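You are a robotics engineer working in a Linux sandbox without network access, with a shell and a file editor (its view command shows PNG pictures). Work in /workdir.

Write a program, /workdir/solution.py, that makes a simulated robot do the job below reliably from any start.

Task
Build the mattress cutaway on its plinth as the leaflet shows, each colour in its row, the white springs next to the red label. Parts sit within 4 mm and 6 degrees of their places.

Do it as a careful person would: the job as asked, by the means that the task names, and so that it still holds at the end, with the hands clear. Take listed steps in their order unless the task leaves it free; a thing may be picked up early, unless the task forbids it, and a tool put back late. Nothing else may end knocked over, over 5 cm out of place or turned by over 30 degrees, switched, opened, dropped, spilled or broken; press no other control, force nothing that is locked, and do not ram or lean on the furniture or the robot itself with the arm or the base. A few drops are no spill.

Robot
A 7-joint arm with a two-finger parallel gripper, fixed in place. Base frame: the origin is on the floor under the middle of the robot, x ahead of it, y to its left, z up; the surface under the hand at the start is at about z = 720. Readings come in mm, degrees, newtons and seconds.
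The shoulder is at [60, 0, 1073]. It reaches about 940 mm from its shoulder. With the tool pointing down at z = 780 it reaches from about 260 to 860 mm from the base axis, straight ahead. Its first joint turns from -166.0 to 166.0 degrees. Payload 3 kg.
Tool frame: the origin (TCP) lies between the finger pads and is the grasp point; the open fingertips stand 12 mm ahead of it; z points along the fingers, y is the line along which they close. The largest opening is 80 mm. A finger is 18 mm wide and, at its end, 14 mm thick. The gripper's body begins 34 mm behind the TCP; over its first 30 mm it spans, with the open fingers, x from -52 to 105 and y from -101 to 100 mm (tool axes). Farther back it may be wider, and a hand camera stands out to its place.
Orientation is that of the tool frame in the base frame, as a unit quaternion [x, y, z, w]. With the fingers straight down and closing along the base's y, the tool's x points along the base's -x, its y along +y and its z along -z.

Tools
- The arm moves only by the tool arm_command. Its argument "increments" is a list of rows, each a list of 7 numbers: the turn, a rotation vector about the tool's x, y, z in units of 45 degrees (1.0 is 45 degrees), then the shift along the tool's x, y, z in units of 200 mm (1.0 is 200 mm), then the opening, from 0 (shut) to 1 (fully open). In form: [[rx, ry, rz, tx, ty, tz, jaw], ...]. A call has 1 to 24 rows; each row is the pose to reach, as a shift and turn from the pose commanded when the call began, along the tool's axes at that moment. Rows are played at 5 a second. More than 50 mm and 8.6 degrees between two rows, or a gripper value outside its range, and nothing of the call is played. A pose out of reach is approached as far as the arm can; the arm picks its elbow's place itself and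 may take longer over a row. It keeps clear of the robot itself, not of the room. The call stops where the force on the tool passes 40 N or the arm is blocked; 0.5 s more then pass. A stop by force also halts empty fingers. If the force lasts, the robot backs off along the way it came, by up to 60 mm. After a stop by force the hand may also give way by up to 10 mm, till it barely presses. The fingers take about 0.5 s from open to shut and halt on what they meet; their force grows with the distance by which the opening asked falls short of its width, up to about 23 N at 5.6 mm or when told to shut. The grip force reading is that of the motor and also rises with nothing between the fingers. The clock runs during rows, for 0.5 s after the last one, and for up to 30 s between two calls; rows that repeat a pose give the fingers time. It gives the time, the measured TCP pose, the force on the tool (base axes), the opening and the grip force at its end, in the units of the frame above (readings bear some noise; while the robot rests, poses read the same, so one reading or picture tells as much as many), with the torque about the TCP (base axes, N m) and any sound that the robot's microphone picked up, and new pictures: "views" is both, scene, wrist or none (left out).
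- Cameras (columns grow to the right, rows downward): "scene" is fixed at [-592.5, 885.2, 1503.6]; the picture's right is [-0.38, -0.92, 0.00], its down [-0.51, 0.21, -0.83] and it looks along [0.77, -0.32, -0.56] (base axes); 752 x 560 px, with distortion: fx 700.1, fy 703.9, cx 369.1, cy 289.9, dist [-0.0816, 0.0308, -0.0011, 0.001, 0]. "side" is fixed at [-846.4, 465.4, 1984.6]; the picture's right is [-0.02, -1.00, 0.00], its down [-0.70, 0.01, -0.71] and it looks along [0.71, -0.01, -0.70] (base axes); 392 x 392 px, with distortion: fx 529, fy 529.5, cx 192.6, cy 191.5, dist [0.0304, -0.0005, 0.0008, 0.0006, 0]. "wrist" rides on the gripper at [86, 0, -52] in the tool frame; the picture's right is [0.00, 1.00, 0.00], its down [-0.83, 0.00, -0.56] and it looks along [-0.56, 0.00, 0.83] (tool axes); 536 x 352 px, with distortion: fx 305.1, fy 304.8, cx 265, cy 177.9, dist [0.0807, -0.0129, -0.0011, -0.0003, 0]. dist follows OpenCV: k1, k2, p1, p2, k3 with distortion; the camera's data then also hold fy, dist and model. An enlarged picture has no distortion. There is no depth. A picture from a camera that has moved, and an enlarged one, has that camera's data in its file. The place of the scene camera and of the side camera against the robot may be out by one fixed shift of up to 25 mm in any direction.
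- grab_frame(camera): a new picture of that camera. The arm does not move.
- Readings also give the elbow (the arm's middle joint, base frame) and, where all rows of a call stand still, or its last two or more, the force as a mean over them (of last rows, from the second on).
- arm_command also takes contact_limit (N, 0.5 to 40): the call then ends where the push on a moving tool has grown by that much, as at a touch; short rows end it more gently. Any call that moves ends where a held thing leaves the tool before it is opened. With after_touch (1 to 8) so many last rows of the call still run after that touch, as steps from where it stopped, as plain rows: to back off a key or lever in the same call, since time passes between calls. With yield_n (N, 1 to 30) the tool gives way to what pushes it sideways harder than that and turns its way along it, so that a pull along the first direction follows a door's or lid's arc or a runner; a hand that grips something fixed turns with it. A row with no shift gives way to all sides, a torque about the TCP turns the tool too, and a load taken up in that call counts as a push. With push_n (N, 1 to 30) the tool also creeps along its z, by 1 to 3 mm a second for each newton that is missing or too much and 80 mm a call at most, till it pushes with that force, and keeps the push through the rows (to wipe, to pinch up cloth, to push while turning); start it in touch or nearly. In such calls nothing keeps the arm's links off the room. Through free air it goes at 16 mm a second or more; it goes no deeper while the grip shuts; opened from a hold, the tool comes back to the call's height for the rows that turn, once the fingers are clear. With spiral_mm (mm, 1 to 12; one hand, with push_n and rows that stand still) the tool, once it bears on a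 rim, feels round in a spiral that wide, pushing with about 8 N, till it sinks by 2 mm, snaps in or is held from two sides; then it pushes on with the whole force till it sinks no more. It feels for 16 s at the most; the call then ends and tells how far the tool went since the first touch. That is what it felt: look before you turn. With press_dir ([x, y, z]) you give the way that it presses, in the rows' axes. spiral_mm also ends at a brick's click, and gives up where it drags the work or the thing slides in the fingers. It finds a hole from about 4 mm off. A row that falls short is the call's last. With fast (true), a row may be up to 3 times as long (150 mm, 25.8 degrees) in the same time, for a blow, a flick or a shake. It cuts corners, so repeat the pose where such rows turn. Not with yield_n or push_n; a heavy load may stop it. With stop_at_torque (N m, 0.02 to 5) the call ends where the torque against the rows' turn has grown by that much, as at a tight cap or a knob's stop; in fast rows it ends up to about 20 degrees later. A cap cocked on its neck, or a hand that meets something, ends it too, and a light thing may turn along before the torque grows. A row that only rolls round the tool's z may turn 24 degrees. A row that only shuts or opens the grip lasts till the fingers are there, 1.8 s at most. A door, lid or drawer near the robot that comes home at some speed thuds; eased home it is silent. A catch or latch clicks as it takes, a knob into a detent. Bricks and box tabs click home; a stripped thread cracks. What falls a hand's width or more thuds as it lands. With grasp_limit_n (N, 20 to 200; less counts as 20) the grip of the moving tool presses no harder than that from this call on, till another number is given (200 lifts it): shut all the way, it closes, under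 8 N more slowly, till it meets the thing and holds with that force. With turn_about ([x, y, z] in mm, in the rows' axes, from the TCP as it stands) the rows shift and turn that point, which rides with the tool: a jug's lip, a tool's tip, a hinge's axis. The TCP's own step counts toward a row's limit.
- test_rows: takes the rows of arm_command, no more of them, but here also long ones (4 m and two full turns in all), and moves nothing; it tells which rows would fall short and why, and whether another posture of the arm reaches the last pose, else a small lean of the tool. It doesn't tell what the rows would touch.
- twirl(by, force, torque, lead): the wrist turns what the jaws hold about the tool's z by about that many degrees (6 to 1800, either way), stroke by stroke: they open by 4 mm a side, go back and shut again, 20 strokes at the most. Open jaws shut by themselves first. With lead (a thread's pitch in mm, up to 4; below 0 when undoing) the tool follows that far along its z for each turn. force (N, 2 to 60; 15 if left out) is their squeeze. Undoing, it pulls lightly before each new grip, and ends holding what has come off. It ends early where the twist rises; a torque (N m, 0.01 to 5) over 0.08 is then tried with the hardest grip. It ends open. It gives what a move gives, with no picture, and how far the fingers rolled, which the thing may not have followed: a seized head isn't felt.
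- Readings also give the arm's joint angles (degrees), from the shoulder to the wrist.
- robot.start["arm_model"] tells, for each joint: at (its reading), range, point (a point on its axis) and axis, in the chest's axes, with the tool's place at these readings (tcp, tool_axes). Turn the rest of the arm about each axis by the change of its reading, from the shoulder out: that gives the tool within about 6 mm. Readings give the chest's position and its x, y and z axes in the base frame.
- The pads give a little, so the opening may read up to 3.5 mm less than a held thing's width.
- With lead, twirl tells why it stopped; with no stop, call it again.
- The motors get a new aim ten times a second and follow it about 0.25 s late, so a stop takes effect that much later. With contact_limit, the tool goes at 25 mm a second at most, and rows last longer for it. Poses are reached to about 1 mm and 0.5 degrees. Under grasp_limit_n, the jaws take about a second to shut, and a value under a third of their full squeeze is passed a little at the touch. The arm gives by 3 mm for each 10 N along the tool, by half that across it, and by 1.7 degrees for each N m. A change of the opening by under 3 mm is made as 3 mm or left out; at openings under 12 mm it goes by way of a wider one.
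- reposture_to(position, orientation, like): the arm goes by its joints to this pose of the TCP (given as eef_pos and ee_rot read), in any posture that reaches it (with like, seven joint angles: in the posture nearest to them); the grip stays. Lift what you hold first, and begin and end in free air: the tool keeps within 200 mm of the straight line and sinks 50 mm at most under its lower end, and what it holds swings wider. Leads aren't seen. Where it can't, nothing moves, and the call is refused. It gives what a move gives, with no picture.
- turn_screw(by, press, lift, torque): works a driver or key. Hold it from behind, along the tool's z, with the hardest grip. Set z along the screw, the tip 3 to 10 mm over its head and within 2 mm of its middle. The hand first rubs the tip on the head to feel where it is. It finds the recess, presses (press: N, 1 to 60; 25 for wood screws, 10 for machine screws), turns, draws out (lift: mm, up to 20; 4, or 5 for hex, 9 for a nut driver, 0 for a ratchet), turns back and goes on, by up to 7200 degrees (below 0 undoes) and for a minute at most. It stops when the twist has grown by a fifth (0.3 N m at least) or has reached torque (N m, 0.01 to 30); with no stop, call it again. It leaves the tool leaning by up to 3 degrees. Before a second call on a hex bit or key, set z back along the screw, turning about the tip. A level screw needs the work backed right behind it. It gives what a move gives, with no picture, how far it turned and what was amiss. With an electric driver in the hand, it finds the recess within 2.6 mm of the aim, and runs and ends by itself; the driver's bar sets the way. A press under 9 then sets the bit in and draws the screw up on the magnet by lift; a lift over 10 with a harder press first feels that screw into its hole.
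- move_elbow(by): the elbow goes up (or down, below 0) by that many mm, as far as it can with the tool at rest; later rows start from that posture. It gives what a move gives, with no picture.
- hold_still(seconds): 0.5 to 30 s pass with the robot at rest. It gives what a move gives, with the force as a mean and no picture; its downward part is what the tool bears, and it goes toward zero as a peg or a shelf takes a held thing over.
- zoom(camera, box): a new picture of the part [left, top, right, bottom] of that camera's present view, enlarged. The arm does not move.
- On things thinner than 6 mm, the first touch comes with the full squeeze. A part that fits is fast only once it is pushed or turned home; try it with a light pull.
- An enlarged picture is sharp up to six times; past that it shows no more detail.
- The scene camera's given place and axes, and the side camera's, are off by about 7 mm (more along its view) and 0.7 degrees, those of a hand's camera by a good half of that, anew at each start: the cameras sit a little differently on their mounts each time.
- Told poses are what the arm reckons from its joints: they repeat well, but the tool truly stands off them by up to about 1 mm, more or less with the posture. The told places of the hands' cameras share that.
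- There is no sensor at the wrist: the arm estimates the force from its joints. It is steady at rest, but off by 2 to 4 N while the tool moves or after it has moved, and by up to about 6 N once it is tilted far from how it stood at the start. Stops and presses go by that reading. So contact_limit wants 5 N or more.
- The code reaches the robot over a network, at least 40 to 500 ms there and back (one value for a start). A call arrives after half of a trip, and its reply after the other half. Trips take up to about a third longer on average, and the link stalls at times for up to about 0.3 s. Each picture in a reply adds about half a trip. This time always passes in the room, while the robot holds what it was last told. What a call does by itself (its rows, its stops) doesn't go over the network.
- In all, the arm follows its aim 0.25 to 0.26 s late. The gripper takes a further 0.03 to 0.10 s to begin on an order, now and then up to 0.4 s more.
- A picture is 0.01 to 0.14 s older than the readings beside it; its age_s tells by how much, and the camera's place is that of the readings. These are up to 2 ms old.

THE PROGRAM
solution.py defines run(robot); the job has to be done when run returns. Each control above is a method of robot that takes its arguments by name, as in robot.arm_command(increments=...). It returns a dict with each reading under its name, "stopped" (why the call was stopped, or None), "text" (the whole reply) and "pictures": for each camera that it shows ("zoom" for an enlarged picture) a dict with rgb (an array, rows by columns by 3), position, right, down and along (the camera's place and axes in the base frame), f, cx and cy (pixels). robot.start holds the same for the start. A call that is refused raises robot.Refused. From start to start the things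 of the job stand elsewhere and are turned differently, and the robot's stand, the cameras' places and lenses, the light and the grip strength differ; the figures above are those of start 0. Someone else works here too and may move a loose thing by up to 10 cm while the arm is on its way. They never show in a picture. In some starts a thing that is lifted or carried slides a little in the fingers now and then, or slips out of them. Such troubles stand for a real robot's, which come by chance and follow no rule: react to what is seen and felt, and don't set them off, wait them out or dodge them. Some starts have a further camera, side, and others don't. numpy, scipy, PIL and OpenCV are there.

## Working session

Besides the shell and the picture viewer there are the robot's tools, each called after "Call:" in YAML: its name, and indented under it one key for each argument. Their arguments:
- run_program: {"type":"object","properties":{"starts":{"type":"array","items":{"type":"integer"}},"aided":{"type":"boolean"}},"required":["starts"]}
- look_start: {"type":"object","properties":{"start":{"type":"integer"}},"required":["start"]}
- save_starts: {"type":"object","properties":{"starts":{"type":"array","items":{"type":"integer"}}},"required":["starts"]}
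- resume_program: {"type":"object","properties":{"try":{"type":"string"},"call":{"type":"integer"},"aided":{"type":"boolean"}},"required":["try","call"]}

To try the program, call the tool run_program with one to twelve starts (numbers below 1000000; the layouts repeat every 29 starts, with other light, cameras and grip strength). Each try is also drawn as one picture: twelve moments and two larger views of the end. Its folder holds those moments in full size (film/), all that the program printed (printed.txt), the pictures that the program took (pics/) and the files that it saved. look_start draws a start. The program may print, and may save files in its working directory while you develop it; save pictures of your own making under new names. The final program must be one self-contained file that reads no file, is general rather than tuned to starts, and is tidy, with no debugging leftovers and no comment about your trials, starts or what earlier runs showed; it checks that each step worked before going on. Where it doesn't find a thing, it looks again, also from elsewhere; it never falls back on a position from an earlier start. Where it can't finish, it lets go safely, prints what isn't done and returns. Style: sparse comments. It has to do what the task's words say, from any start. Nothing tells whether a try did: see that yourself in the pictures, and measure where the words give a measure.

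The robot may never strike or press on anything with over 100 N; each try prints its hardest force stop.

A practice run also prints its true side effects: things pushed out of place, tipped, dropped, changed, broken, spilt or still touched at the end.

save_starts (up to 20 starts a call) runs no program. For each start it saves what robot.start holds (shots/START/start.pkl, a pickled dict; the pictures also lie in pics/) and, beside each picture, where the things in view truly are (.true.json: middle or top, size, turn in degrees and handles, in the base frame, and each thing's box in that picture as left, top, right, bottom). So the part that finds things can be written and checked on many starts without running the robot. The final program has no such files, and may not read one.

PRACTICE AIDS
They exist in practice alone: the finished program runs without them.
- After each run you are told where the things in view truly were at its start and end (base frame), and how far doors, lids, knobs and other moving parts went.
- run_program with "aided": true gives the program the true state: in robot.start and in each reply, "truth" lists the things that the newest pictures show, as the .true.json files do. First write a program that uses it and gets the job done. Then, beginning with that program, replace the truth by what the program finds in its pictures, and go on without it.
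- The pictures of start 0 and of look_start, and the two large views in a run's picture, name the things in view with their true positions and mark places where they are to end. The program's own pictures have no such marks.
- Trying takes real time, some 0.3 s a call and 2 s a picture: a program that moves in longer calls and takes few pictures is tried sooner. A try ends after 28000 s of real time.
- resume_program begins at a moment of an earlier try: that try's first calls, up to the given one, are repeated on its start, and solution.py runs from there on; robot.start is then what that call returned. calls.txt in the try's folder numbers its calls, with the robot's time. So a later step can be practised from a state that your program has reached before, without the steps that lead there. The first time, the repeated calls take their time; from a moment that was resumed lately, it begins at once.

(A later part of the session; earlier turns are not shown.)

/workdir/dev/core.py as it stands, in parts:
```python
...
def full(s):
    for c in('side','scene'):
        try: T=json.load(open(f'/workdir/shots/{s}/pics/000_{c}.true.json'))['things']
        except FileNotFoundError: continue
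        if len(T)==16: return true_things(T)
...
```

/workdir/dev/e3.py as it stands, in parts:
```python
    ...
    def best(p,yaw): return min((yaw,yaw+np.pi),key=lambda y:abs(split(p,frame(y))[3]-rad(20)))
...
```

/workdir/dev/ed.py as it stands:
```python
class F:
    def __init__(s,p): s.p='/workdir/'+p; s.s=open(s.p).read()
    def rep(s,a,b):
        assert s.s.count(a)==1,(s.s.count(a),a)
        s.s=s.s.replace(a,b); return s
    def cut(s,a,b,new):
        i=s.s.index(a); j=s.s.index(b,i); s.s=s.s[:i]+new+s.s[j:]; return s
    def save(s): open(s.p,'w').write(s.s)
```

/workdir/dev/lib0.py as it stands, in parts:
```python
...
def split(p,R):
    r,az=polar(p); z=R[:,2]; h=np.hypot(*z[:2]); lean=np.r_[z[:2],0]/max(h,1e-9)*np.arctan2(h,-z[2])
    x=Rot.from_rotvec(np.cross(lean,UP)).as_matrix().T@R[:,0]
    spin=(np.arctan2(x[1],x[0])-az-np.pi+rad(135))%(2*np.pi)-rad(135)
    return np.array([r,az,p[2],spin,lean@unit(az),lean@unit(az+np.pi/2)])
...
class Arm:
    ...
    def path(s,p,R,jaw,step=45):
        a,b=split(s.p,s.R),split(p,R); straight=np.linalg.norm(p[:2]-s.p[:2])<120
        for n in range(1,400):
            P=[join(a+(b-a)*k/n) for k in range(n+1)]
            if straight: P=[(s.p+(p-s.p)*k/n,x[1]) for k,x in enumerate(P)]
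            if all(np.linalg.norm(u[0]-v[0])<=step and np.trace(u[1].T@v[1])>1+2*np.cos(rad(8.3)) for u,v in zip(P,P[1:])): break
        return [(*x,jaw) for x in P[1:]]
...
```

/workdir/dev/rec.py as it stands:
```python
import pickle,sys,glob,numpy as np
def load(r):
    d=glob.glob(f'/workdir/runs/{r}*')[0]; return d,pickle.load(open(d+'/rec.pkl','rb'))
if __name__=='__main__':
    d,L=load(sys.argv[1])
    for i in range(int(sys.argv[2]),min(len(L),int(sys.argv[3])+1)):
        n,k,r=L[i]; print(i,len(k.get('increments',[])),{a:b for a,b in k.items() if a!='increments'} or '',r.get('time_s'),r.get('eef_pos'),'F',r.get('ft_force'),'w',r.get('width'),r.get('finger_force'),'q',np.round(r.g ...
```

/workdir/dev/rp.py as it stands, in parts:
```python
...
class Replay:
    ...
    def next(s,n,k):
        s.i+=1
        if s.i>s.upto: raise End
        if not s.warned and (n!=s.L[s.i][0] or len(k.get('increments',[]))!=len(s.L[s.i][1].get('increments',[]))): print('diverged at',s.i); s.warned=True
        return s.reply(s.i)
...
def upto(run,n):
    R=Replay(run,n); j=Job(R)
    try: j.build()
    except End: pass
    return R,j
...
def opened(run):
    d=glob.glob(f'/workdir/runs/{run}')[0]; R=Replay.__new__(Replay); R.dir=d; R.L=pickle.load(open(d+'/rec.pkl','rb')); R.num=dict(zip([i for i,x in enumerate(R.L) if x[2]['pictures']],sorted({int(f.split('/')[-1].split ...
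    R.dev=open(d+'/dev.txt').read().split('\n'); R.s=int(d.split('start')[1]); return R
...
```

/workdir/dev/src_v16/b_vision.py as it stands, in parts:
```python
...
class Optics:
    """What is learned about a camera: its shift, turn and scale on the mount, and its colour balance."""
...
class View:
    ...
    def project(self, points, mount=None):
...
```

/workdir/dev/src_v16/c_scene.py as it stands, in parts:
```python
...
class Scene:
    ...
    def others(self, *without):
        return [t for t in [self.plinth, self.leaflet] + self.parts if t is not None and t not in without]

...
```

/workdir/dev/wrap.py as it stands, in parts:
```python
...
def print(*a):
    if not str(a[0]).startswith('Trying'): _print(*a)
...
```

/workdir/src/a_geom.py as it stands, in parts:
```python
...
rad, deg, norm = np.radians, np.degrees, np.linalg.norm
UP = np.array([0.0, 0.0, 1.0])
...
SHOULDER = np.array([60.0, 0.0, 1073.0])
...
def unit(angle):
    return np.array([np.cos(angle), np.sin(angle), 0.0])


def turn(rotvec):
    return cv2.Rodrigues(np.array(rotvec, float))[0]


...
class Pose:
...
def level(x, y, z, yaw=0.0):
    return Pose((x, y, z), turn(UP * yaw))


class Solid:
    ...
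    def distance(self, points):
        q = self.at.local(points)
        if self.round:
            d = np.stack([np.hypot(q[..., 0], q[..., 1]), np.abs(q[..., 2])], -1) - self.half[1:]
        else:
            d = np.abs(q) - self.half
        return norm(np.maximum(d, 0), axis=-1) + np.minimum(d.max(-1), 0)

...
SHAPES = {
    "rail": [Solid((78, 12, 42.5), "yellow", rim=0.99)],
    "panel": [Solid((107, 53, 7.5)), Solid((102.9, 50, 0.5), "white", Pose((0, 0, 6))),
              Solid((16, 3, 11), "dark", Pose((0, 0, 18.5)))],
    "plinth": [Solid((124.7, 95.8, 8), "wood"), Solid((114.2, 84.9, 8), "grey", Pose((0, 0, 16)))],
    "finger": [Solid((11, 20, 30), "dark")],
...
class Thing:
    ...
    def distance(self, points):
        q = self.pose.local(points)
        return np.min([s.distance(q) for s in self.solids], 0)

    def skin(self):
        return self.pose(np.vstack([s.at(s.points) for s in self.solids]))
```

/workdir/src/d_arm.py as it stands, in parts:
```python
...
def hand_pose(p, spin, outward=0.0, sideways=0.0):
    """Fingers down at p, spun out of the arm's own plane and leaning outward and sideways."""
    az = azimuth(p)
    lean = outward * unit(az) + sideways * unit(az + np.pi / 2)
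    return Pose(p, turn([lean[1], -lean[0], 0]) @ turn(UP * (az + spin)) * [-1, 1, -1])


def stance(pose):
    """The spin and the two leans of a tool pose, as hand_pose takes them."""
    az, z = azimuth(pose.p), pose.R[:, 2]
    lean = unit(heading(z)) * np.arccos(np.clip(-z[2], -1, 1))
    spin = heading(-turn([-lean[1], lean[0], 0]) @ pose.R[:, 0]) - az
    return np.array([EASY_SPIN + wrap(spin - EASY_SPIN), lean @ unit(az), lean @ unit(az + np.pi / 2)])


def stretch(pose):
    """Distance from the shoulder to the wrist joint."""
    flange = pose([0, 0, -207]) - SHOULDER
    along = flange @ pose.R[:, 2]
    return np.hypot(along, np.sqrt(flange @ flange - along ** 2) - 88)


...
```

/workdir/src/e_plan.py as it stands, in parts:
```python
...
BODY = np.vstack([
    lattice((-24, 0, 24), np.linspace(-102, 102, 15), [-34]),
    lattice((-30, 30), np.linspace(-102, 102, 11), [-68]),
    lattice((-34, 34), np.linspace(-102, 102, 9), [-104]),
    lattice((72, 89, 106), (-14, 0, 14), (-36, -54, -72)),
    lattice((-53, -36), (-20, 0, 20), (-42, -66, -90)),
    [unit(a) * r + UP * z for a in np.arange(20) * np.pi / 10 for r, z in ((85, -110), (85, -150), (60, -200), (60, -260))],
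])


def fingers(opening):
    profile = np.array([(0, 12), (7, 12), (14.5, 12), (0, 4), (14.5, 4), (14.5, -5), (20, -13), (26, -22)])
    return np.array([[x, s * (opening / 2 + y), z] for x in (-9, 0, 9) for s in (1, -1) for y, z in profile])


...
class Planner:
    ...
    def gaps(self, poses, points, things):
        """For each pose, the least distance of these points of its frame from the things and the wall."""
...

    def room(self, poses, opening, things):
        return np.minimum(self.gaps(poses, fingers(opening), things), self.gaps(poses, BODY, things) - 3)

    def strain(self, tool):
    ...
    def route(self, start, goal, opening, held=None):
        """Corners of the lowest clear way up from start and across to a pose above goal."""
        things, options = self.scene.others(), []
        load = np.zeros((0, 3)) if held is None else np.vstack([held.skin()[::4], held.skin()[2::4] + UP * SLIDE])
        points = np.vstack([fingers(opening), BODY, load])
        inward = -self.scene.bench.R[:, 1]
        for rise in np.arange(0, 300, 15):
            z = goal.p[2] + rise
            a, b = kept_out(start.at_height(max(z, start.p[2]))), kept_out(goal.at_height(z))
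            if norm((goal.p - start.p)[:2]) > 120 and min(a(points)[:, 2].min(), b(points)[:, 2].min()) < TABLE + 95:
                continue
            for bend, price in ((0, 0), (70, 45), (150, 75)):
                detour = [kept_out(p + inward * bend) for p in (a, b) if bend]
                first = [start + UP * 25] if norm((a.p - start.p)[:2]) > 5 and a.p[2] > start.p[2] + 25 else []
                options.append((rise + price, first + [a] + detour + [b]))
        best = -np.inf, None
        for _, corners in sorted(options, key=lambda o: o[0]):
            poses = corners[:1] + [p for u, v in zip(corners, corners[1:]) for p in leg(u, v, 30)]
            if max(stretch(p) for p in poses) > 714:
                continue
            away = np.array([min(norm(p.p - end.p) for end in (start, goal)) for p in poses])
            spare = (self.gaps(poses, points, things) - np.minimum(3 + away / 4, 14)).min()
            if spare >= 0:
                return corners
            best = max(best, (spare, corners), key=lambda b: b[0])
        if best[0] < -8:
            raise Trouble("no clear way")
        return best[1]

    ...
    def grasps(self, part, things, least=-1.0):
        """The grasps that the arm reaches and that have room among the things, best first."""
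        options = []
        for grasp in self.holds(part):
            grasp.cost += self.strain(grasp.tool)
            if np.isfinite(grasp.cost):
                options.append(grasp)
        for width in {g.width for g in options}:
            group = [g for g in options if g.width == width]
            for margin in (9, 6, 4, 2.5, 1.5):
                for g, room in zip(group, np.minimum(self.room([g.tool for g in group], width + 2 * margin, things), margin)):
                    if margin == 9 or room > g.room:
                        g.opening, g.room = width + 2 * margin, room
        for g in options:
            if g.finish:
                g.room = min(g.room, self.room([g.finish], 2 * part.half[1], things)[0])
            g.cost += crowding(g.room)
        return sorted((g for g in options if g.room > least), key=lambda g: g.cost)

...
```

```bash
cd /workdir/dev; python3 rec.py 021_start196 317 329; python3 rec.py 021_start190 416 427; cat > t17.py <<'E'
from rp import *
import sys
run,c=sys.argv[1],int(sys.argv[2])
R,j=upto(run,c)
held=j.scene.held; print('held',held and held.kind, 'aim',j.arm.aim.p)
aim=j.arm.aim
for cc in range(c+1,c+int(sys.argv[3])+1):
    rows=R.L[cc][1]['increments']
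    for r in rows:
        P=aim*Pose(np.array(r[3:6])*200,turn(np.array(r[:3])*rad(45)))
        pts=dict(fing=fingers(j.arm.width),body=BODY); 
        if held: pts['held']=held.skin()
        print(cc,np.round(P.p),np.round(deg(stance(P))),{k:min((round(float(t.distance(P(v)).min()),1),t.kind) for t in j.scene.others()) for k,v in pts.items()}, 'heldlow %.0f'%P(held.skin())[:,2].min())
    aim=P
E
python3 t17.py 021_start196 322 2
```

```text
317 14  728.7 [783.0, 371.0, 895.8] F [-2.6, -0.2, -0.4] w 79.6 0.1 q [30, 50, -1, 75, -34, 36, -112] 
318 1 {'views': 'wrist'} 729.5 [782.9, 371.0, 896.0] F [-2.7, -0.4, -0.6] w 79.6 0.1 q [30, 50, -1, 75, -34, 36, -112] 
319 24  735.2 [822.3, 361.4, 802.5] F [-1.2, -0.8, -0.6] w 24.2 0.1 q [34, 66, -12, 65, 4, 21, -14] 
320 9  737.6 [830.3, 359.7, 782.3] F [-2.2, -1.1, 1.2] w 24.2 0.1 q [34, 71, -13, 60, 13, 21, 6] 
321 7 {'contact_limit': 7.0} 739.6 [830.5, 359.6, 751.0] F [-1.2, -0.9, -0.6] w 24.2 0.0 q [33, 76, -13, 55, 12, 20, 6] 
322 1  740.8 [830.5, 359.5, 750.7] F [-1.5, -1.2, -1.1] w 5.9 30.3 q [33, 76, -13, 55, 12, 20, 6] 
323 24  746.3 [684.1, 390.7, 960.6] F [1.0, -1.8, 0.2] w 5.9 31.0 q [26, 32, 6, 95, 14, 37, -45] 
324 18  750.5 [498.9, 431.0, 914.7] F [1.1, -1.8, 1.1] w 5.9 30.6 q [14, 27, 26, 111, 25, 49, -110] 
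325 1 {'views': 'wrist'} 751.3 [499.0, 430.8, 915.2] F [1.0, -1.3, 1.0] w 5.9 31.1 q [14, 27, 26, 111, 25, 49, -110] 
326 6 {'contact_limit': 7.0} 753.1 [499.4, 431.1, 889.7] F [1.6, -1.6, 1.0] w 5.9 31.0 q [14, 29, 26, 111, 25, 46, -111] 
327 2  754.1 [499.6, 429.9, 889.7] F [1.2, -1.8, 1.2] w 5.9 31.3 q [14, 29, 26, 112, 25, 46, -111] 
328 7 {'contact_limit': 7.0} 756.2 [499.1, 430.1, 879.2] F [0.6, -1.4, 2.6] w 5.9 30.8 q [14, 30, 26, 112, 25, 45, -112] 
329 1  757.0 [499.0, 430.0, 879.3] F [0.0, -1.4, 1.6] w 17.9 0.0 q [14, 31, 26, 111, 25, 46, -112] 
416 15  1057.8 [734.7, 432.2, 895.1] F [1.2, 1.1, 1.3] w 79.4 0.0 q [22, 49, 17, 79, -54, 38, -108] 
417 1 {'views': 'wrist'} 1058.9 [734.8, 432.1, 895.3] F [1.4, 1.1, 1.5] w 79.4 0.0 q [22, 49, 17, 79, -54, 38, -108] 
418 24  1064.9 [774.5, 431.4, 801.9] F [0.8, 0.8, 1.8] w 49.4 0.1 q [27, 64, 5, 69, -23, 19, -5] 
419 9  1067.6 [782.6, 430.9, 782.1] F [-0.1, -0.4, 2.1] w 49.4 0.0 q [28, 68, 4, 65, -14, 18, 13] 
420 7 {'contact_limit': 7.0} 1069.9 [782.8, 431.1, 751.0] F [0.8, -0.3, 1.9] w 49.4 0.1 q [28, 73, 4, 60, -14, 17, 13] 
421 1  1071.7 [782.7, 431.0, 752.1] F [0.2, -1.2, 5.2] w 34.0 31.2 q [28, 72, 4, 61, -14, 17, 13] 
422 24  1077.5 [560.0, 382.6, 915.1] F [1.1, -1.0, 1.7] w 34.0 31.4 q [37, 20, -2, 129, -20, 1, 22] 
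423 14  1081.1 [435.8, 433.0, 914.7] F [1.0, -1.3, 1.4] w 34.0 31.0 q [59, 14, -14, 140, -26, -3, 30] 
424 1 {'views': 'wrist'} 1082.2 [435.6, 433.1, 914.9] F [0.7, -1.5, 1.8] w 34.0 31.0 q [59, 14, -14, 140, -26, -4, 30] 
425 6 {'contact_limit': 7.0} 1084.5 [436.1, 433.0, 888.9] F [0.5, 0.4, 1.9] w 34.0 31.2 q [62, 18, -17, 139, -26, -7, 31] 
426 6 {'contact_limit': 7.0} 1086.6 [436.4, 434.0, 880.4] F [0.7, 0.1, 3.5] w 34.0 30.9 q [63, 20, -18, 139, -26, -9, 31] 
427 1  1087.9 [436.4, 433.7, 880.0] F [0.5, 0.1, 2.3] w 44.0 0.1 q [63, 20, -18, 139, -26, -9, 31] 
held panel aim [830.48 359.58 750.  ]
323 [830. 360. 754.] [-8. 30. -4.] {'fing': (154.6, 'leaflet'), 'body': (66.6, 'leaflet'), 'held': (79.8, 'plinth')} heldlow 723
323 [830. 360. 764.] [-8. 30. -4.] {'fing': (154.4, 'leaflet'), 'body': (69.1, 'leaflet'), 'held': (79.8, 'plinth')} heldlow 733
323 [830. 360. 781.] [-8. 30. -4.] {'fing': (154.4, 'leaflet'), 'body': (71.9, 'leaflet'), 'held': (81.4, 'plinth')} heldlow 750
323 [830. 360. 803.] [-8. 30. -4.] {'fing': (154.9, 'leaflet'), 'body': (74.7, 'leaflet'), 'held': (88.1, 'plinth')} heldlow 771
323 [830. 360. 828.] [-8. 30. -4.] {'fing': (156.4, 'leaflet'), 'body': (79.7, 'leaflet'), 'held': (101.0, 'plinth')} heldlow 797
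323 [830. 360. 855.] [-8. 30. -4.] {'fing': (159.2, 'leaflet'), 'body': (84.9, 'leaflet'), 'held': (104.0, 'teal')} heldlow 824
323 [830. 360. 882.] [-8. 30. -4.] {'fing': (163.1, 'leaflet'), 'body': (89.3, 'leaflet'), 'held': (104.1, 'teal')} heldlow 851
323 [830. 360. 908.] [-8. 30. -4.] {'fing': (167.6, 'leaflet'), 'body': (94.9, 'leaflet'), 'held': (108.3, 'teal')} heldlow 876
323 [830. 360. 929.] [-8. 30. -4.] {'fing': (172.1, 'leaflet'), 'body': (100.8, 'leaflet'), 'held': (115.8, 'teal')} heldlow 898
323 [830. 360. 946.] [-8. 30. -4.] {'fing': (176.0, 'leaflet'), 'body': (105.9, 'leaflet'), 'held': (123.9, 'teal')} heldlow 915
323 [830. 360. 956.] [-8. 30. -4.] {'fing': (178.6, 'leaflet'), 'body': (109.2, 'leaflet'), 'held': (129.7, 'teal')} heldlow 925
323 [830. 360. 960.] [-8. 30. -4.] {'fing': (179.5, 'leaflet'), 'body': (110.4, 'leaflet'), 'held': (131.9, 'teal')} heldlow 929
323 [829. 360. 960.] [-8. 30. -4.] {'fing': (178.9, 'leaflet'), 'body': (110.2, 'leaflet'), 'held': (130.9, 'teal')} heldlow 929
323 [826. 361. 960.] [-7. 29. -4.] {'fing': (177.3, 'leaflet'), 'body': (109.9, 'leaflet'), 'held': (128.2, 'teal')} heldlow 928
323 [820. 362. 960.] [-5. 29. -3.] {'fing': (174.8, 'leaflet'), 'body': (109.5, 'leaflet'), 'held': (123.9, 'teal')} heldlow 927
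323 [812. 364. 960.] [-3. 28. -2.] {'fing': (171.7, 'leaflet'), 'body': (107.0, 'leaflet'), 'held': (118.7, 'teal')} heldlow 925
323 [801. 366. 960.] [ 0. 27. -1.] {'fing': (167.7, 'leaflet'), 'body': (104.1, 'leaflet'), 'held': (113.3, 'teal')} heldlow 923
323 [789. 368. 960.] [ 4. 26.  0.] {'fing': (162.1, 'leaflet'), 'body': (103.6, 'leaflet'), 'held': (108.2, 'teal')} heldlow 920
323 [775. 372. 960.] [ 8. 25.  1.] {'fing': (154.1, 'leaflet'), 'body': (107.1, 'leaflet'), 'held': (104.6, 'teal')} heldlow 918
323 [759. 375. 960.] [12. 24.  3.] {'fing': (146.9, 'leaflet'), 'body': (115.5, 'leaflet'), 'held': (87.9, 'leaflet')} heldlow 916
323 [742. 379. 960.] [17. 22.  5.] {'fing': (141.3, 'leaflet'), 'body': (128.8, 'leaflet'), 'held': (64.0, 'leaflet')} heldlow 914
323 [724. 382. 960.] [22. 21.  7.] {'fing': (138.0, 'teal'), 'body': (134.5, 'teal'), 'held': (42.2, 'leaflet')} heldlow 913
323 [704. 387. 960.] [28. 19.  9.] {'fing': (124.7, 'teal'), 'body': (132.5, 'teal'), 'held': (37.0, 'leaflet')} heldlow 912
323 [685. 391. 960.] [33. 17. 11.] {'fing': (113.3, 'teal'), 'body': (133.0, 'teal'), 'held': (45.7, 'leaflet')} heldlow 911
324 [665. 395. 960.] [39. 16. 13.] {'fing': (104.6, 'teal'), 'body': (131.3, 'teal'), 'held': (48.7, 'leaflet')} heldlow 911
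324 [645. 399. 960.] [45. 14. 15.] {'fing': (99.5, 'teal'), 'body': (129.0, 'teal'), 'held': (45.5, 'leaflet')} heldlow 911
324 [625. 403. 960.] [50. 12. 17.] {'fing': (97.4, 'teal'), 'body': (125.5, 'teal'), 'held': (52.7, 'leaflet')} heldlow 912
324 [606. 408. 960.] [56. 11. 19.] {'fing': (96.8, 'teal'), 'body': (121.7, 'cream'), 'held': (64.1, 'leaflet')} heldlow 913
324 [588. 411. 960.] [61.  9. 21.] {'fing': (96.4, 'teal'), 'body': (116.9, 'cream'), 'held': (69.1, 'teal')} heldlow 914
324 [571. 415. 960.] [66.  8. 23.] {'fing': (96.0, 'teal'), 'body': (111.8, 'cream'), 'held': (69.9, 'teal')} heldlow 916
324 [555. 418. 960.] [71.  7. 24.] {'fing': (95.8, 'teal'), 'body': (106.7, 'cream'), 'held': (71.3, 'teal')} heldlow 918
324 [541. 422. 960.] [75.  5. 26.] {'fing': (95.8, 'teal'), 'body': (102.0, 'cream'), 'held': (72.8, 'teal')} heldlow 920
324 [529. 424. 960.] [78.  4. 27.] {'fing': (95.8, 'teal'), 'body': (97.8, 'cream'), 'held': (74.5, 'teal')} heldlow 923
324 [518. 426. 960.] [81.  3. 28.] {'fing': (95.9, 'teal'), 'body': (94.5, 'cream'), 'held': (76.1, 'teal')} heldlow 925
324 [510. 428. 960.] [83.  3. 29.] {'fing': (96.0, 'teal'), 'body': (92.0, 'cream'), 'held': (77.7, 'teal')} heldlow 927
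324 [504. 429. 960.] [85.  2. 29.] {'fing': (96.0, 'teal'), 'body': (90.3, 'teal'), 'held': (78.9, 'teal')} heldlow 928
324 [500. 430. 960.] [86.  2. 30.] {'fing': (96.1, 'cream'), 'body': (89.5, 'cream'), 'held': (79.7, 'teal')} heldlow 929
324 [499. 430. 960.] [86.  2. 30.] {'fing': (96.1, 'cream'), 'body': (89.2, 'cream'), 'held': (80.0, 'cream')} heldlow 929
324 [499. 430. 953.] [86.  2. 30.] {'fing': (89.5, 'cream'), 'body': (82.6, 'teal'), 'held': (73.4, 'cream')} heldlow 922
324 [499. 430. 938.] [86.  2. 30.] {'fing': (73.6, 'cream'), 'body': (66.7, 'teal'), 'held': (57.5, 'cream')} heldlow 906
324 [499. 430. 922.] [86.  2. 30.] {'fing': (57.7, 'cream'), 'body': (50.9, 'cream'), 'held': (41.6, 'cream')} heldlow 891
324 [499. 430. 915.] [86.  2. 30.] {'fing': (51.1, 'cream'), 'body': (44.3, 'cream'), 'held': (35.0, 'cream')} heldlow 884
```

```bash
cd /workdir/dev; cat > t18.py <<'E'
from rp import *
R=opened('021_start196'); import pprint; pprint.pprint(R.L[0][2]['arm_model'],width=160); print(R.L[0][2].keys())
E
python3 t18.py; ls ../runs | wc -l; ls ../runs/021_start196/film; cat ../runs/021_start196/calls.txt | sed -n 316,326p | cut -c1-200
```

```text
{'at': [44.57, -0.08, 0.69, 130.43, 0.0, 49.63, 45.35],
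 'axis': [[0.0, 0.0, 1.0],
          [-0.7018, 0.7124, 0.0],
          [-0.001, -0.001, 1.0],
          [-0.7103, 0.7039, 0.0],
          [0.5365, 0.5414, -0.6474],
          [-0.7103, 0.7039, 0.0],
          [0.0002, 0.0002, -1.0]],
 'point': [[60.0, 0.0, 0.0], [60.0, 0.0, 0.0], [59.7, -0.3, 316.0], [117.7, 58.3, 316.1], [361.3, 304.1, 130.4], [361.3, 304.1, 130.4], [423.3, 366.6, 23.4]],
 'range': [[-164.0, 164.0], [-99.0, 99.0], [-164.0, 164.0], [6.0, 174.0], [-164.0, 164.0], [-33.0, 179.0], [-209.0, 119.0]],
 'slides': [False, False, False, False, False, False, False],
 'tcp': [423.3, 366.7, -76.6],
 'tool_axes': [[-1.0, 0.0016, -0.0002], [0.0016, 1.0, 0.0002], [0.0002, 0.0002, -1.0]]}
dict_keys(['stopped', 'text', 'time_s', 'eef_pos', 'ee_rot', 'ft_force', 'moment', 'width', 'finger_force', 'joint angles', 'elbow', 'chest position', 'chest axes', 'truth', 'pictures', 'arm_model'])
86
00_0s.png
01_24s.png
02_88s.png
03_120s.png
04_152s.png
05_193s.png
06_270s.png
07_337s.png
08_418s.png
09_521s.png
10_718s.png
11_784s.png
316 725.2 s arm_command
317 728.7 s arm_command
318 729.5 s arm_command
319 735.2 s arm_command
320 737.6 s arm_command
321 739.6 s arm_command
322 740.8 s arm_command
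323 746.3 s arm_command
324 750.5 s arm_command
325 751.3 s arm_command
326 753.1 s arm_command
```

View /workdir/start0/pics/000_side.png

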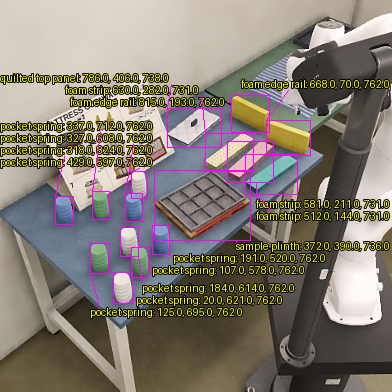

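```bash
cd /workdir/dev; cat > fk.py <<'E'
from rp import *
def frames(model,q):
    """poses (as rigid motions from the model posture) of links 1..7"""
    T=Pose(); out=[]; C=np.array([0,0,1073.])
    for a,p,d in zip(model['axis'],model['point'],rad(np.array(q)-model['at'])):
        a=np.array(a)/norm(a); p=np.array(p)+C; Rm=turn(a*d); T=T*Pose(p-Rm@p,Rm); out.append(T)
    return out
def skeleton(model,q):
    F=frames(model,q); C=np.array([0,0,1073.]); P=np.array(model['point'])+C; A=np.array(model['axis'])
    return dict(E=F[3](P[3]),W=F[4](P[4]),f=F[4].R@A[4],n=F[4].R@A[5],J=F[6](P[6]),z=F[6].R@A[6],tcp=F[6](model['tcp']+C))
def ring(c,n,r,k=16):
    u=np.cross(n,[.3,.5,.8]); u/=norm(u); v=np.cross(n,u); a=np.arange(k)*2*np.pi/k
    return c+r*(np.outer(np.cos(a),u)+np.outer(np.sin(a),v))
def links(s):
    W,n,f=s['W'],s['n'],s['f']
    return np.vstack([ring(W+n*y,n,r) for y,r in((-44,44),(0,50),(45,52),(90,50),(125,35))]+[ring(W-f*d+n*y,f,r) for d,y,r in((50,85,35),(100,80,30),(150,70,30),(210,20,58),(260,0,55))])
if __name__=='__main__':
    ims=[]
    for run,names in (('021_start196',['02_88s','03_120s','07_337s']),('021_start190',[f.split('/')[-1][:-4] for f in sorted(glob.glob('/workdir/runs/021_start190/film/*'))[2:5]])):
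        R=opened(run); model=R.L[0][2]['arm_model']; pic=dict(R.L[0][2]['pictures']['scene'],rgb=np.zeros((560,752,3),np.uint8))
        for nm in names:
            t=float(nm.split('_')[1][:-1]); i=min(range(1,len(R.L)-4),key=lambda i:abs(R.L[i][2]['time_s']-t)); r=R.L[i][2]; s=skeleton(model,r['joint angles']); print(nm,r['time_s'],s['tcp']-r['eef_pos'])
            im=cv2.imread(f'{R.dir}/film/{nm}.png'); v=View(dict(pic,rgb=im),Optics())
            for u in v.project(links(s)): cv2.circle(im,tuple(np.round(u).astype(int)),1,(0,0,255),-1)
            c=np.clip(v.project(s['W']).astype(int),150,np.array(im.shape[1::-1])-150); ims.append(cv2.resize(im[c[1]-150:c[1]+150,c[0]-150:c[0]+150],None,fx=1.6,fy=1.6))
    cv2.imwrite('a.jpg',np.vstack([np.hstack(ims[:3]),np.hstack(ims[3:])]))
E
python3 fk.py
```

```text
02_88s 87.7 [-0.53  0.2  -0.69]
03_120s 120.5 [0.05 0.66 0.57]
07_337s 336.6 [ 0.16 -0.5  -0.19]
02_98s 97.6 [-0.41  0.57 -0.95]
03_149s 149.0 [0.31 0.38 0.07]
04_206s 205.5 [-0.24 -0.02 -0.48]
```

View /workdir/dev/a.jpg

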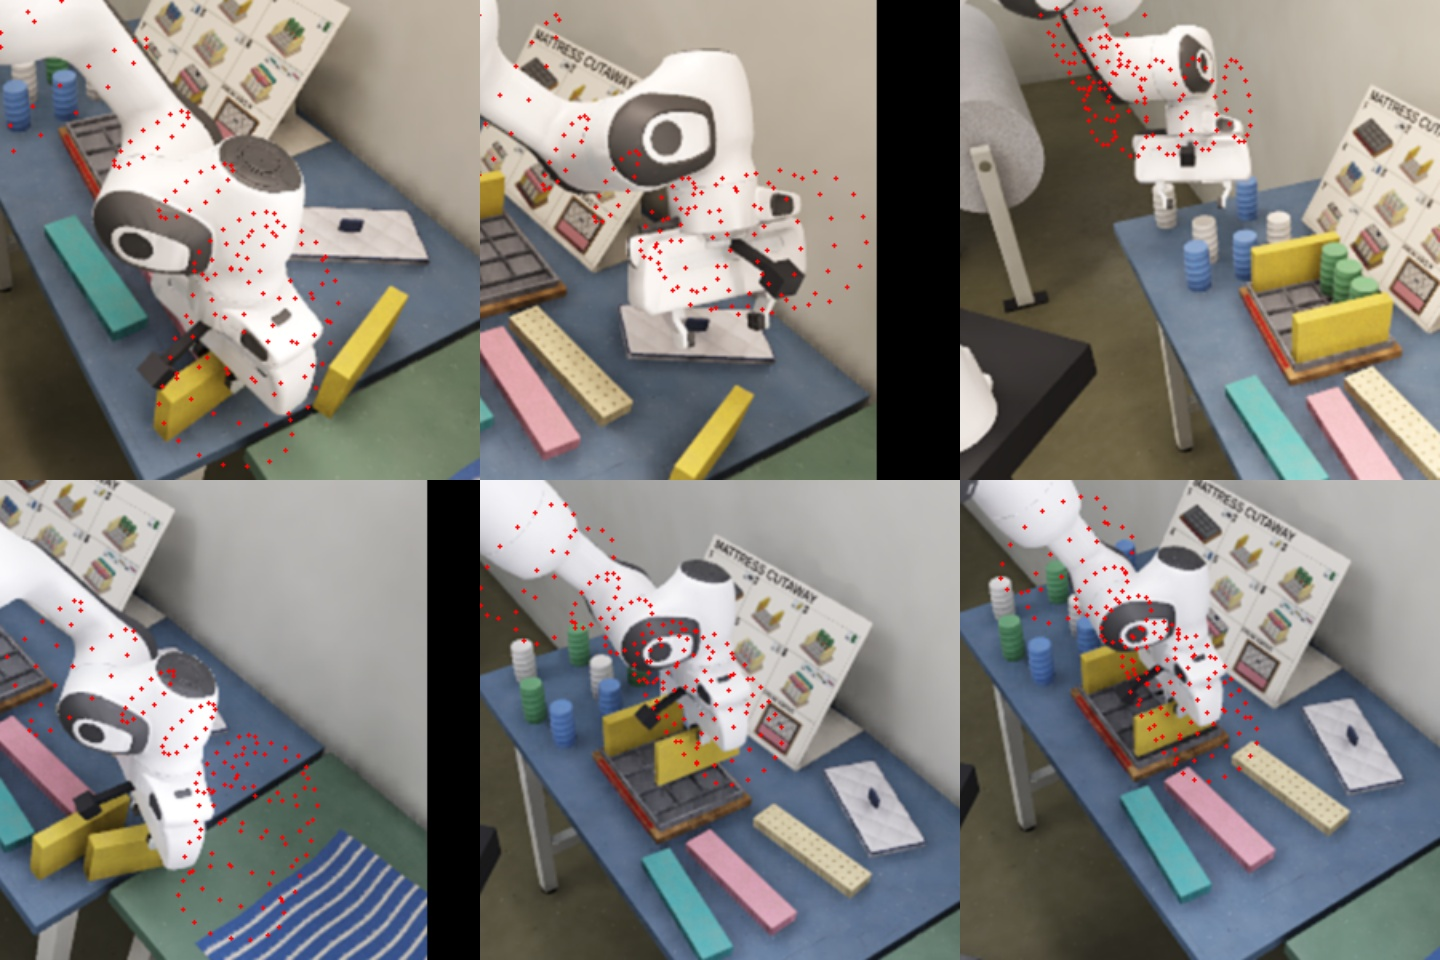

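```bash
cd /workdir/dev; python3 - <<'E'
from fk import *
R=opened('021_start196'); print(cv2.imread(R.dir+'/film/02_88s.png').shape, R.L[0][2]['pictures']['scene'], cv2.imread(R.dir+'/pics/000_scene.png').shape)
E
```

```text
(400, 640, 3) {'position': array([ 711.5, -391. , 1419.5]), 'right': array([0.94, 0.34, 0.  ]), 'down': array([ 0.22, -0.61, -0.77]), 'along': array([-0.26,  0.72, -0.64]), 'f': 556.7, 'cx': 369.1, 'cy': 289.9, 'fy': 559.8, 'dist': array([-0.08,  0.03, -0.  ,  0.  ,  0.  ]), 'model': 'radial', 'age_s': 0.039} (560, 752, 3)
```

```bash
cd /workdir/dev; sed -i "s|v=View(dict(pic,rgb=im),Optics())|v=View(dict(pic,rgb=im,f=pic['f']*400/560,fy=pic['f']*400/560,cx=320,cy=200,dist=np.zeros(5)),Optics())|; s|for u in v.project(links(s)): cv2.circle(im,tuple(np.round(u).astype(int)),1,(0,0,255),-1)|im=cv2.resize(im,None,fx=2.5,fy=2.5,interpolation=cv2.INTER_CUBIC)\n            for u in v.project(np.vstack([links(s),full(R.s%29)[0].skin()[::5]])): cv2.circle(im,tuple(np.round(u*2.5).astype(int)),2,(0,0,255),-1)|; s|c=np.clip(v.project(s\['W'\]).astype(int),150,np.array(im.shape\[1::-1\])-150); ims.append.*|c=np.clip((v.project(s['W'])*2.5).astype(int),240,np.array(im.shape[1::-1])-240); ims.append(im[c[1]-240:c[1]+240,c[0]-240:c[0]+240])|" fk.py; python3 fk.py
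```

```text
02_88s 87.7 [-0.53  0.2  -0.69]
03_120s 120.5 [0.05 0.66 0.57]
07_337s 336.6 [ 0.16 -0.5  -0.19]
02_98s 97.6 [-0.41  0.57 -0.95]
03_149s 149.0 [0.31 0.38 0.07]
04_206s 205.5 [-0.24 -0.02 -0.48]
```

View /workdir/dev/a.jpg

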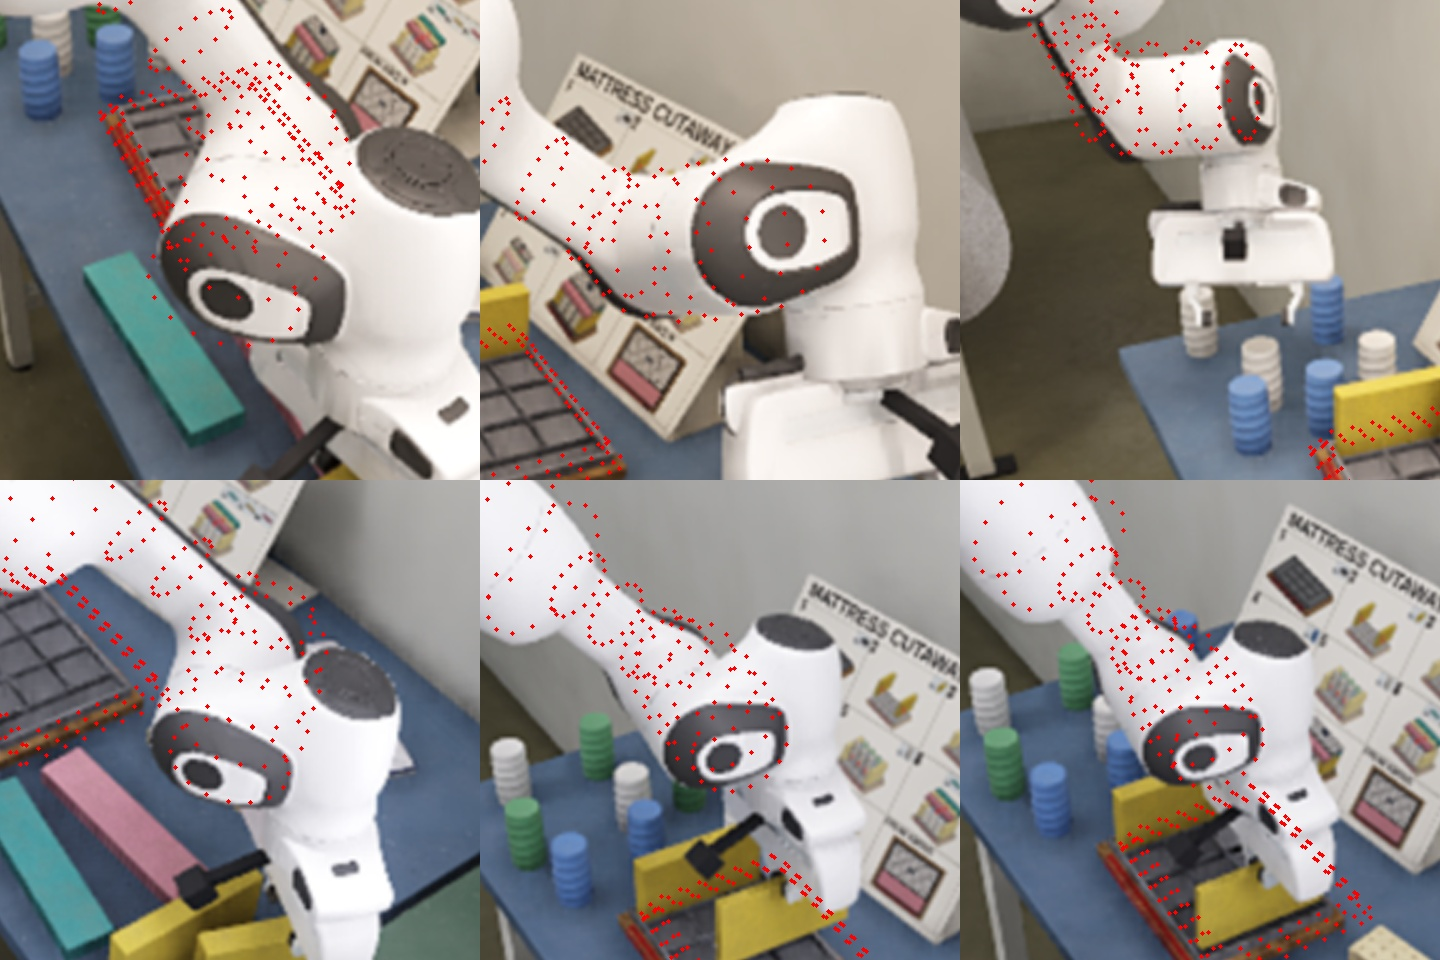

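```bash
cd /workdir/dev; cat > t19.py <<'E'
from fk import *
rows=[]; near=[]
for d in sorted(glob.glob('/workdir/runs/0[12][0-9]_*')):
    run=d.split('/')[-1]
    if run[:3] not in('018','019','021') or not os.path.exists(d+'/rec.pkl'): continue
    R=opened(run); model=R.L[0][2]['arm_model']; T=None; best=(99,)
    for i,(n,k,r) in enumerate(R.L):
        if r.get('pictures') and r.get('truth'): tr=r['truth']
        if 'joint angles' not in r or i==0: continue
        s=skeleton(model,r['joint angles']); P=Pose(r['eef_pos'],Rotation.from_quat(r['ee_rot']).as_matrix()); z=P.R[:,2]
        u=(s['W']-s['J']); u-=z*(u@z); u/=norm(u); J=P([0,0,-207]); u0=SHOULDER-J; u0-=z*(u0@z); m=norm(u0); u0/=m
        H=hand_pose(P.p,0,*stance(P)[1:]); u1=H.R[:,0]
        L=links(s); low=L[:,2].min()
        rows.append((deg(np.arctan2(np.cross(u0,u)@z,u0@u)),deg(np.arctan2(np.cross(u1,u)@z,u1@u)),*deg(stance(P)[1:]),low,P.p[2],stretch(P),r['joint angles'][5],deg(np.arctan2(np.cross(u1,u0)@z,u1@u0))))
        if low<900:
            for t in tr:
                kind=next((v for k_,v in dict(spring='green',strip='teal',rail='rail',panel='panel').items() if k_ in t['name']),None)
                if kind and t['tilt']<3:
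                    th=Thing(kind,level(*t['centre'][:2],t['foot_top_z'][0]+SHAPES[kind][0].half[2],rad(t['yaw']+90*(kind=='rail')))); dd=th.distance(L).min()
                    if dd<best[0]: best=(round(dd,1),i,kind,np.round(th.pose.p),np.round(deg(stance(P))),np.round(r['joint angles']))
    if best[0]<60: print(run,*best)
A=np.array(rows); np.save('wr.npy',A); low=A[:,4]<880
print(len(A),low.sum()); 
for c in(0,1): print(np.percentile(A[low,c],[0,1,5,25,50,75,95,99,100]))
X=np.c_[A[low][:,[3,8]],np.ones(low.sum())]; w=np.linalg.lstsq(X,A[low,1],rcond=None)[0]; print(w,np.percentile(A[low,1]-X@w,[0,1,5,25,50,75,95,99,100]))
print(np.percentile(A[:,4],[0,.1,1,5,25]))
E
python3 t19.py
```

```text
018_start121 41.5 271 teal [512. 252. 838.] [19. 28. 10.] [-11.  90.  55.  50. -64.  34.  -4.]
018_start124 31.6 281 teal [461. 338. 838.] [ 0. 30.  0.] [  1.  88.  54.  55. -82.  35.  30.]
018_start127 36.6 278 teal [478. 382. 838.] [-5. 30. -3.] [-128.  -81.  138.   59.   66.   28.  -23.]
019_start145 22.9 135 green [184. 614. 762.] [-10.  39.  -7.] [ 63.  72.  13.  57. -53.  16.  47.]
019_start146 51.9 276 teal [460. 491. 838.] [-36.   8.  -6.] [ 24.  70.  10.  57. -20.  47.  46.]
019_start156 35.8 457 teal [477. 382. 838.] [-5. 30. -3.] [28. 71. -2. 64. -5. 15. 10.]
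019_start169 40.6 400 teal [544. 491. 838.] [21. 28. 11.] [ 24.  78.   4.  50.  17.  26. -38.]
019_start171 9.5 280 teal [476. 391. 838.] [113.  12. -27.] [ 26.  75.   1.  49. -37.  52. -86.]
019_start172 31.0 324 teal [478. 285. 838.] [ 4. 20.  1.] [23. 66.  3. 68. -3. 26. -4.]
021_start190 6.7 421 teal [456. 451. 838.] [-3. 30. -2.] [ 28.  72.   4.  61. -14.  17.  13.]
021_start191 53.5 297 teal [482. 336. 838.] [114.   4.  -9.] [ 10.  72.  23.  56. -38.  55. -96.]
021_start196 2.0 322 teal [520. 448. 838.] [-8. 30. -4.] [ 33.  76. -13.  55.  12.  20.   6.]
021_start198 41.4 285 teal [544. 489. 838.] [21. 28. 11.] [ 23.  78.   6.  49.  15.  26. -36.]
12077 86
[-32.51 -32.24 -30.81 -17.22  -7.05   5.46  25.23  30.62  30.72]
[-37.05 -37.03 -34.53 -25.36  -7.35  13.35  27.7   28.31  28.45]
[-0.19  1.47 -6.63] [-25.94 -25.67 -24.    -8.99  -0.12  10.31  31.92  37.83  37.92]
[797.91 833.06 895.02 927.99 981.99]
```

```bash
cd /workdir; python3 - <<'E'
import sys; sys.path.insert(0,'dev')
from ed import F
f=F('src/e_plan.py')
f.rep('''def fingers(opening):''','''# The wrist's housing, in a frame whose x points to the shoulder, swung as far as the arm's free elbow may swing it.
WRIST = np.array([turn(UP * rad(swing)) @ [x + 55 * np.sin(a), y, z + 55 * np.cos(a)] for swing in range(-30, 31, 15)
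                  for x, z in ((88, -207), (120, -255)) for y in (-44, 15, 75, 128) for a in rad([0, 30, 60, 90])])


def wrist_frame(tool):
    y = np.cross(tool.R[:, 2], SHOULDER - tool.p)
    return Pose(tool.p, np.c_[np.cross(y, tool.R[:, 2]) / norm(y), y / norm(y), tool.R[:, 2]])


def fingers(opening):''')
f.rep('''    [unit(a) * r + UP * z for a in np.arange(20) * np.pi / 10 for r, z in ((85, -110), (85, -150), (60, -200), (60, -260))],
])

''','''    [unit(a) * r + UP * z for a in np.arange(20) * np.pi / 10 for r, z in ((85, -110), (85, -150), (60, -200), (60, -260))],
])''')
f.rep('''    def room(self, poses, opening, things):
        return np.minimum(self.gaps(poses, fingers(opening), things), self.gaps(poses, BODY, things) - 3)
''','''    def body_room(self, poses, things):
        return np.minimum(self.gaps(poses, BODY, things), self.gaps([wrist_frame(p) for p in poses], WRIST, things) - 2) - 3

    def room(self, poses, opening, things):
        return np.minimum(self.gaps(poses, fingers(opening), things), self.body_room(poses, things))
''')
f.rep('''            spare = (self.gaps(poses, points, things) - np.minimum(3 + away / 4, 14)).min()''','''            gaps = np.minimum(self.gaps(poses, points, things), self.gaps([wrist_frame(p) for p in poses], WRIST, things))
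            spare = (gaps - np.minimum(3 + away / 4, 14)).min()''')
f.rep('''            group = [g for g in options if g.width == width]
            for margin in (9, 6, 4, 2.5, 1.5):
                for g, room in zip(group, np.minimum(self.room([g.tool for g in group], width + 2 * margin, things), margin)):
''','''            group = [g for g in options if g.width == width]
            tools = [g.tool for g in group]
            body = self.body_room(tools, things)
            for margin in (9, 6, 4, 2.5, 1.5):
                for g, room in zip(group, np.minimum(self.gaps(tools, fingers(width + 2 * margin), things), body).clip(None, margin)):
''')
f.save()
E
sed -n 8,32p src/e_plan.py
cd dev; cat > t20.py <<'E'
from rp import *
for s in range(29):
    T=full(s) or full(s+29) or full(s+58)
    sc=Scene(); sc.plinth=T[0]; 
    R=[d for d in sorted(glob.glob('/workdir/runs/0[12]*')) if int(d.split('start')[1])%29==s and os.path.exists(d+'/rec.pkl')]
    print(s,[r.split('/')[-1] for r in R])
E
python3 t20.py | head -40; sed -n 1,40p t12.py
```

```text
def lattice(xs, ys, zs):
    return np.stack(np.meshgrid(xs, ys, zs), -1).reshape(-1, 3).astype(float)


BODY = np.vstack([
    lattice((-24, 0, 24), np.linspace(-102, 102, 15), [-34]),
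    lattice((-30, 30), np.linspace(-102, 102, 11), [-68]),
    lattice((-34, 34), np.linspace(-102, 102, 9), [-104]),
    lattice((72, 89, 106), (-14, 0, 14), (-36, -54, -72)),
    lattice((-53, -36), (-20, 0, 20), (-42, -66, -90)),
    [unit(a) * r + UP * z for a in np.arange(20) * np.pi / 10 for r, z in ((85, -110), (85, -150), (60, -200), (60, -260))],
])
# The wrist's housing, in a frame whose x points to the shoulder, swung as far as the arm's free elbow may swing it.
WRIST = np.array([turn(UP * rad(swing)) @ [x + 55 * np.sin(a), y, z + 55 * np.cos(a)] for swing in range(-30, 31, 15)
                  for x, z in ((88, -207), (120, -255)) for y in (-44, 15, 75, 128) for a in rad([0, 30, 60, 90])])


def wrist_frame(tool):
    y = np.cross(tool.R[:, 2], SHOULDER - tool.p)
    return Pose(tool.p, np.c_[np.cross(y, tool.R[:, 2]) / norm(y), y / norm(y), tool.R[:, 2]])


def fingers(opening):
0 ['019_start145', '020_start174']
1 ['012_start1', '013_start1', '014_start1', '016_start117', '019_start146']
2 ['012_start2', '019_start147', '020_start176']
3 ['012_start3', '013_start3', '014_start3', '014_start32', '019_start148', '021_start206']
4 ['018_start120', '020_start178']
5 ['018_start121', '020_start179']
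6 ['018_start122', '019_start151', '020_start180']
7 ['018_start123', '020_start181']
8 ['013_start8', '018_start124', '020_start182']
9 ['018_start125', '019_start154', '021_start212']
10 ['018_start126', '020_start184']
11 ['018_start127', '019_start156']
12 ['018_start128']
13 ['013_start13', '014_start13', '016_start100', '018_start129']
14 ['016_start101', '018_start130']
15 ['016_start102', '018_start131']
16 ['012_start16', '016_start103', '021_start190']
17 ['016_start104', '021_start191']
18 ['016_start105', '021_start192']
19 ['016_start106', '021_start193']
20 ['016_start107', '021_start194']
21 ['016_start108', '021_start195']
22 ['016_start109', '021_start196']
23 ['016_start110', '021_start197']
24 ['013_start24', '019_start169', '021_start198']
25 ['013_start25', '019_start170', '021_start199']
26 ['013_start26', '019_start171']
27 ['019_start172']
28 ['013_start28', '019_start173']
from rp import *
import collections
S=collections.defaultdict(list); E=collections.defaultdict(list)
for d in sorted(glob.glob('/workdir/runs/016_*')):
    R=opened(os.path.basename(d)); o,pl=optics_of(R)
    if R.s==117: continue
    for l in R.dev:
        m=re.search(r'pick c(\d+) t\d+ (\w+)',l); n=re.search(r'insp c(\d+) (\d+)',l)
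        if m: c,kind,what=int(m[1]),m[2],'pick'; p=np.array(R.L[c][2]['eef_pos'])
        elif n: c,kind,what=int(n[1]),PLACES[int(n[2])][0],'insp'; p=(pl.pose.at_height(0)*PLACES[int(n[2])][1]).p
        else: continue
        i=pic_before(R,c); v=R.view(i,o)
        try: t=true_thing(R,i,kind,p)
        except ValueError: continue
        if norm((t.pose.p-p)[:2])>70 or (what=='insp' and kind in SPRINGS): continue
        e=Edges(v,t,[],5); r=e.errors(t.pose); P=e.points; key=(kind if kind not in SPRINGS else 'spring',what)
        def both(sel,ax):
            a,b=sel&(P[:,ax]>0),sel&(P[:,ax]<0)
            return (np.median(r[a])+np.median(r[b]))/2 if a.sum()>1 and b.sum()>1 else np.nan
        if kind in SPRINGS: S[key].append([np.mean(r[np.abs(r)<3]),0,0,0])
        elif kind=='panel':
            top=P[:,2]<7; mx=np.abs(P[top]).max(0)
            S[key].append([both(top&(np.abs(P[:,0])>mx[0]-.1),0),both(top&(np.abs(P[:,1])>mx[1]-.1),1),both(~top&(np.abs(P[:,0])>np.abs(P[~top,0]).max()-.1),0),both(~top&(np.abs(P[:,0])<13),1)])
        else: S[key].append([both(np.abs(P[:,0])>t.half[0]*.985,0),both(np.abs(P[:,1])>t.half[1]*.985,1),0,0])
        pose,share,cnt=fit(t.moved(t.pose+np.r_[np.random.normal(0,1.5,2),0]),[v],[]); E[key].append([*t.pose.local(pose.p)[:2],share])
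for k,v in sorted(S.items()): print(k,len(v),'size',np.nanmedian(v,0),'sd',np.nanstd(v,0)[:2],'| err rms',np.sqrt(np.mean(np.array(E[k])[:,:2]**2,0)),'min share %.2f'%np.min(np.array(E[k])[:,2]))
```

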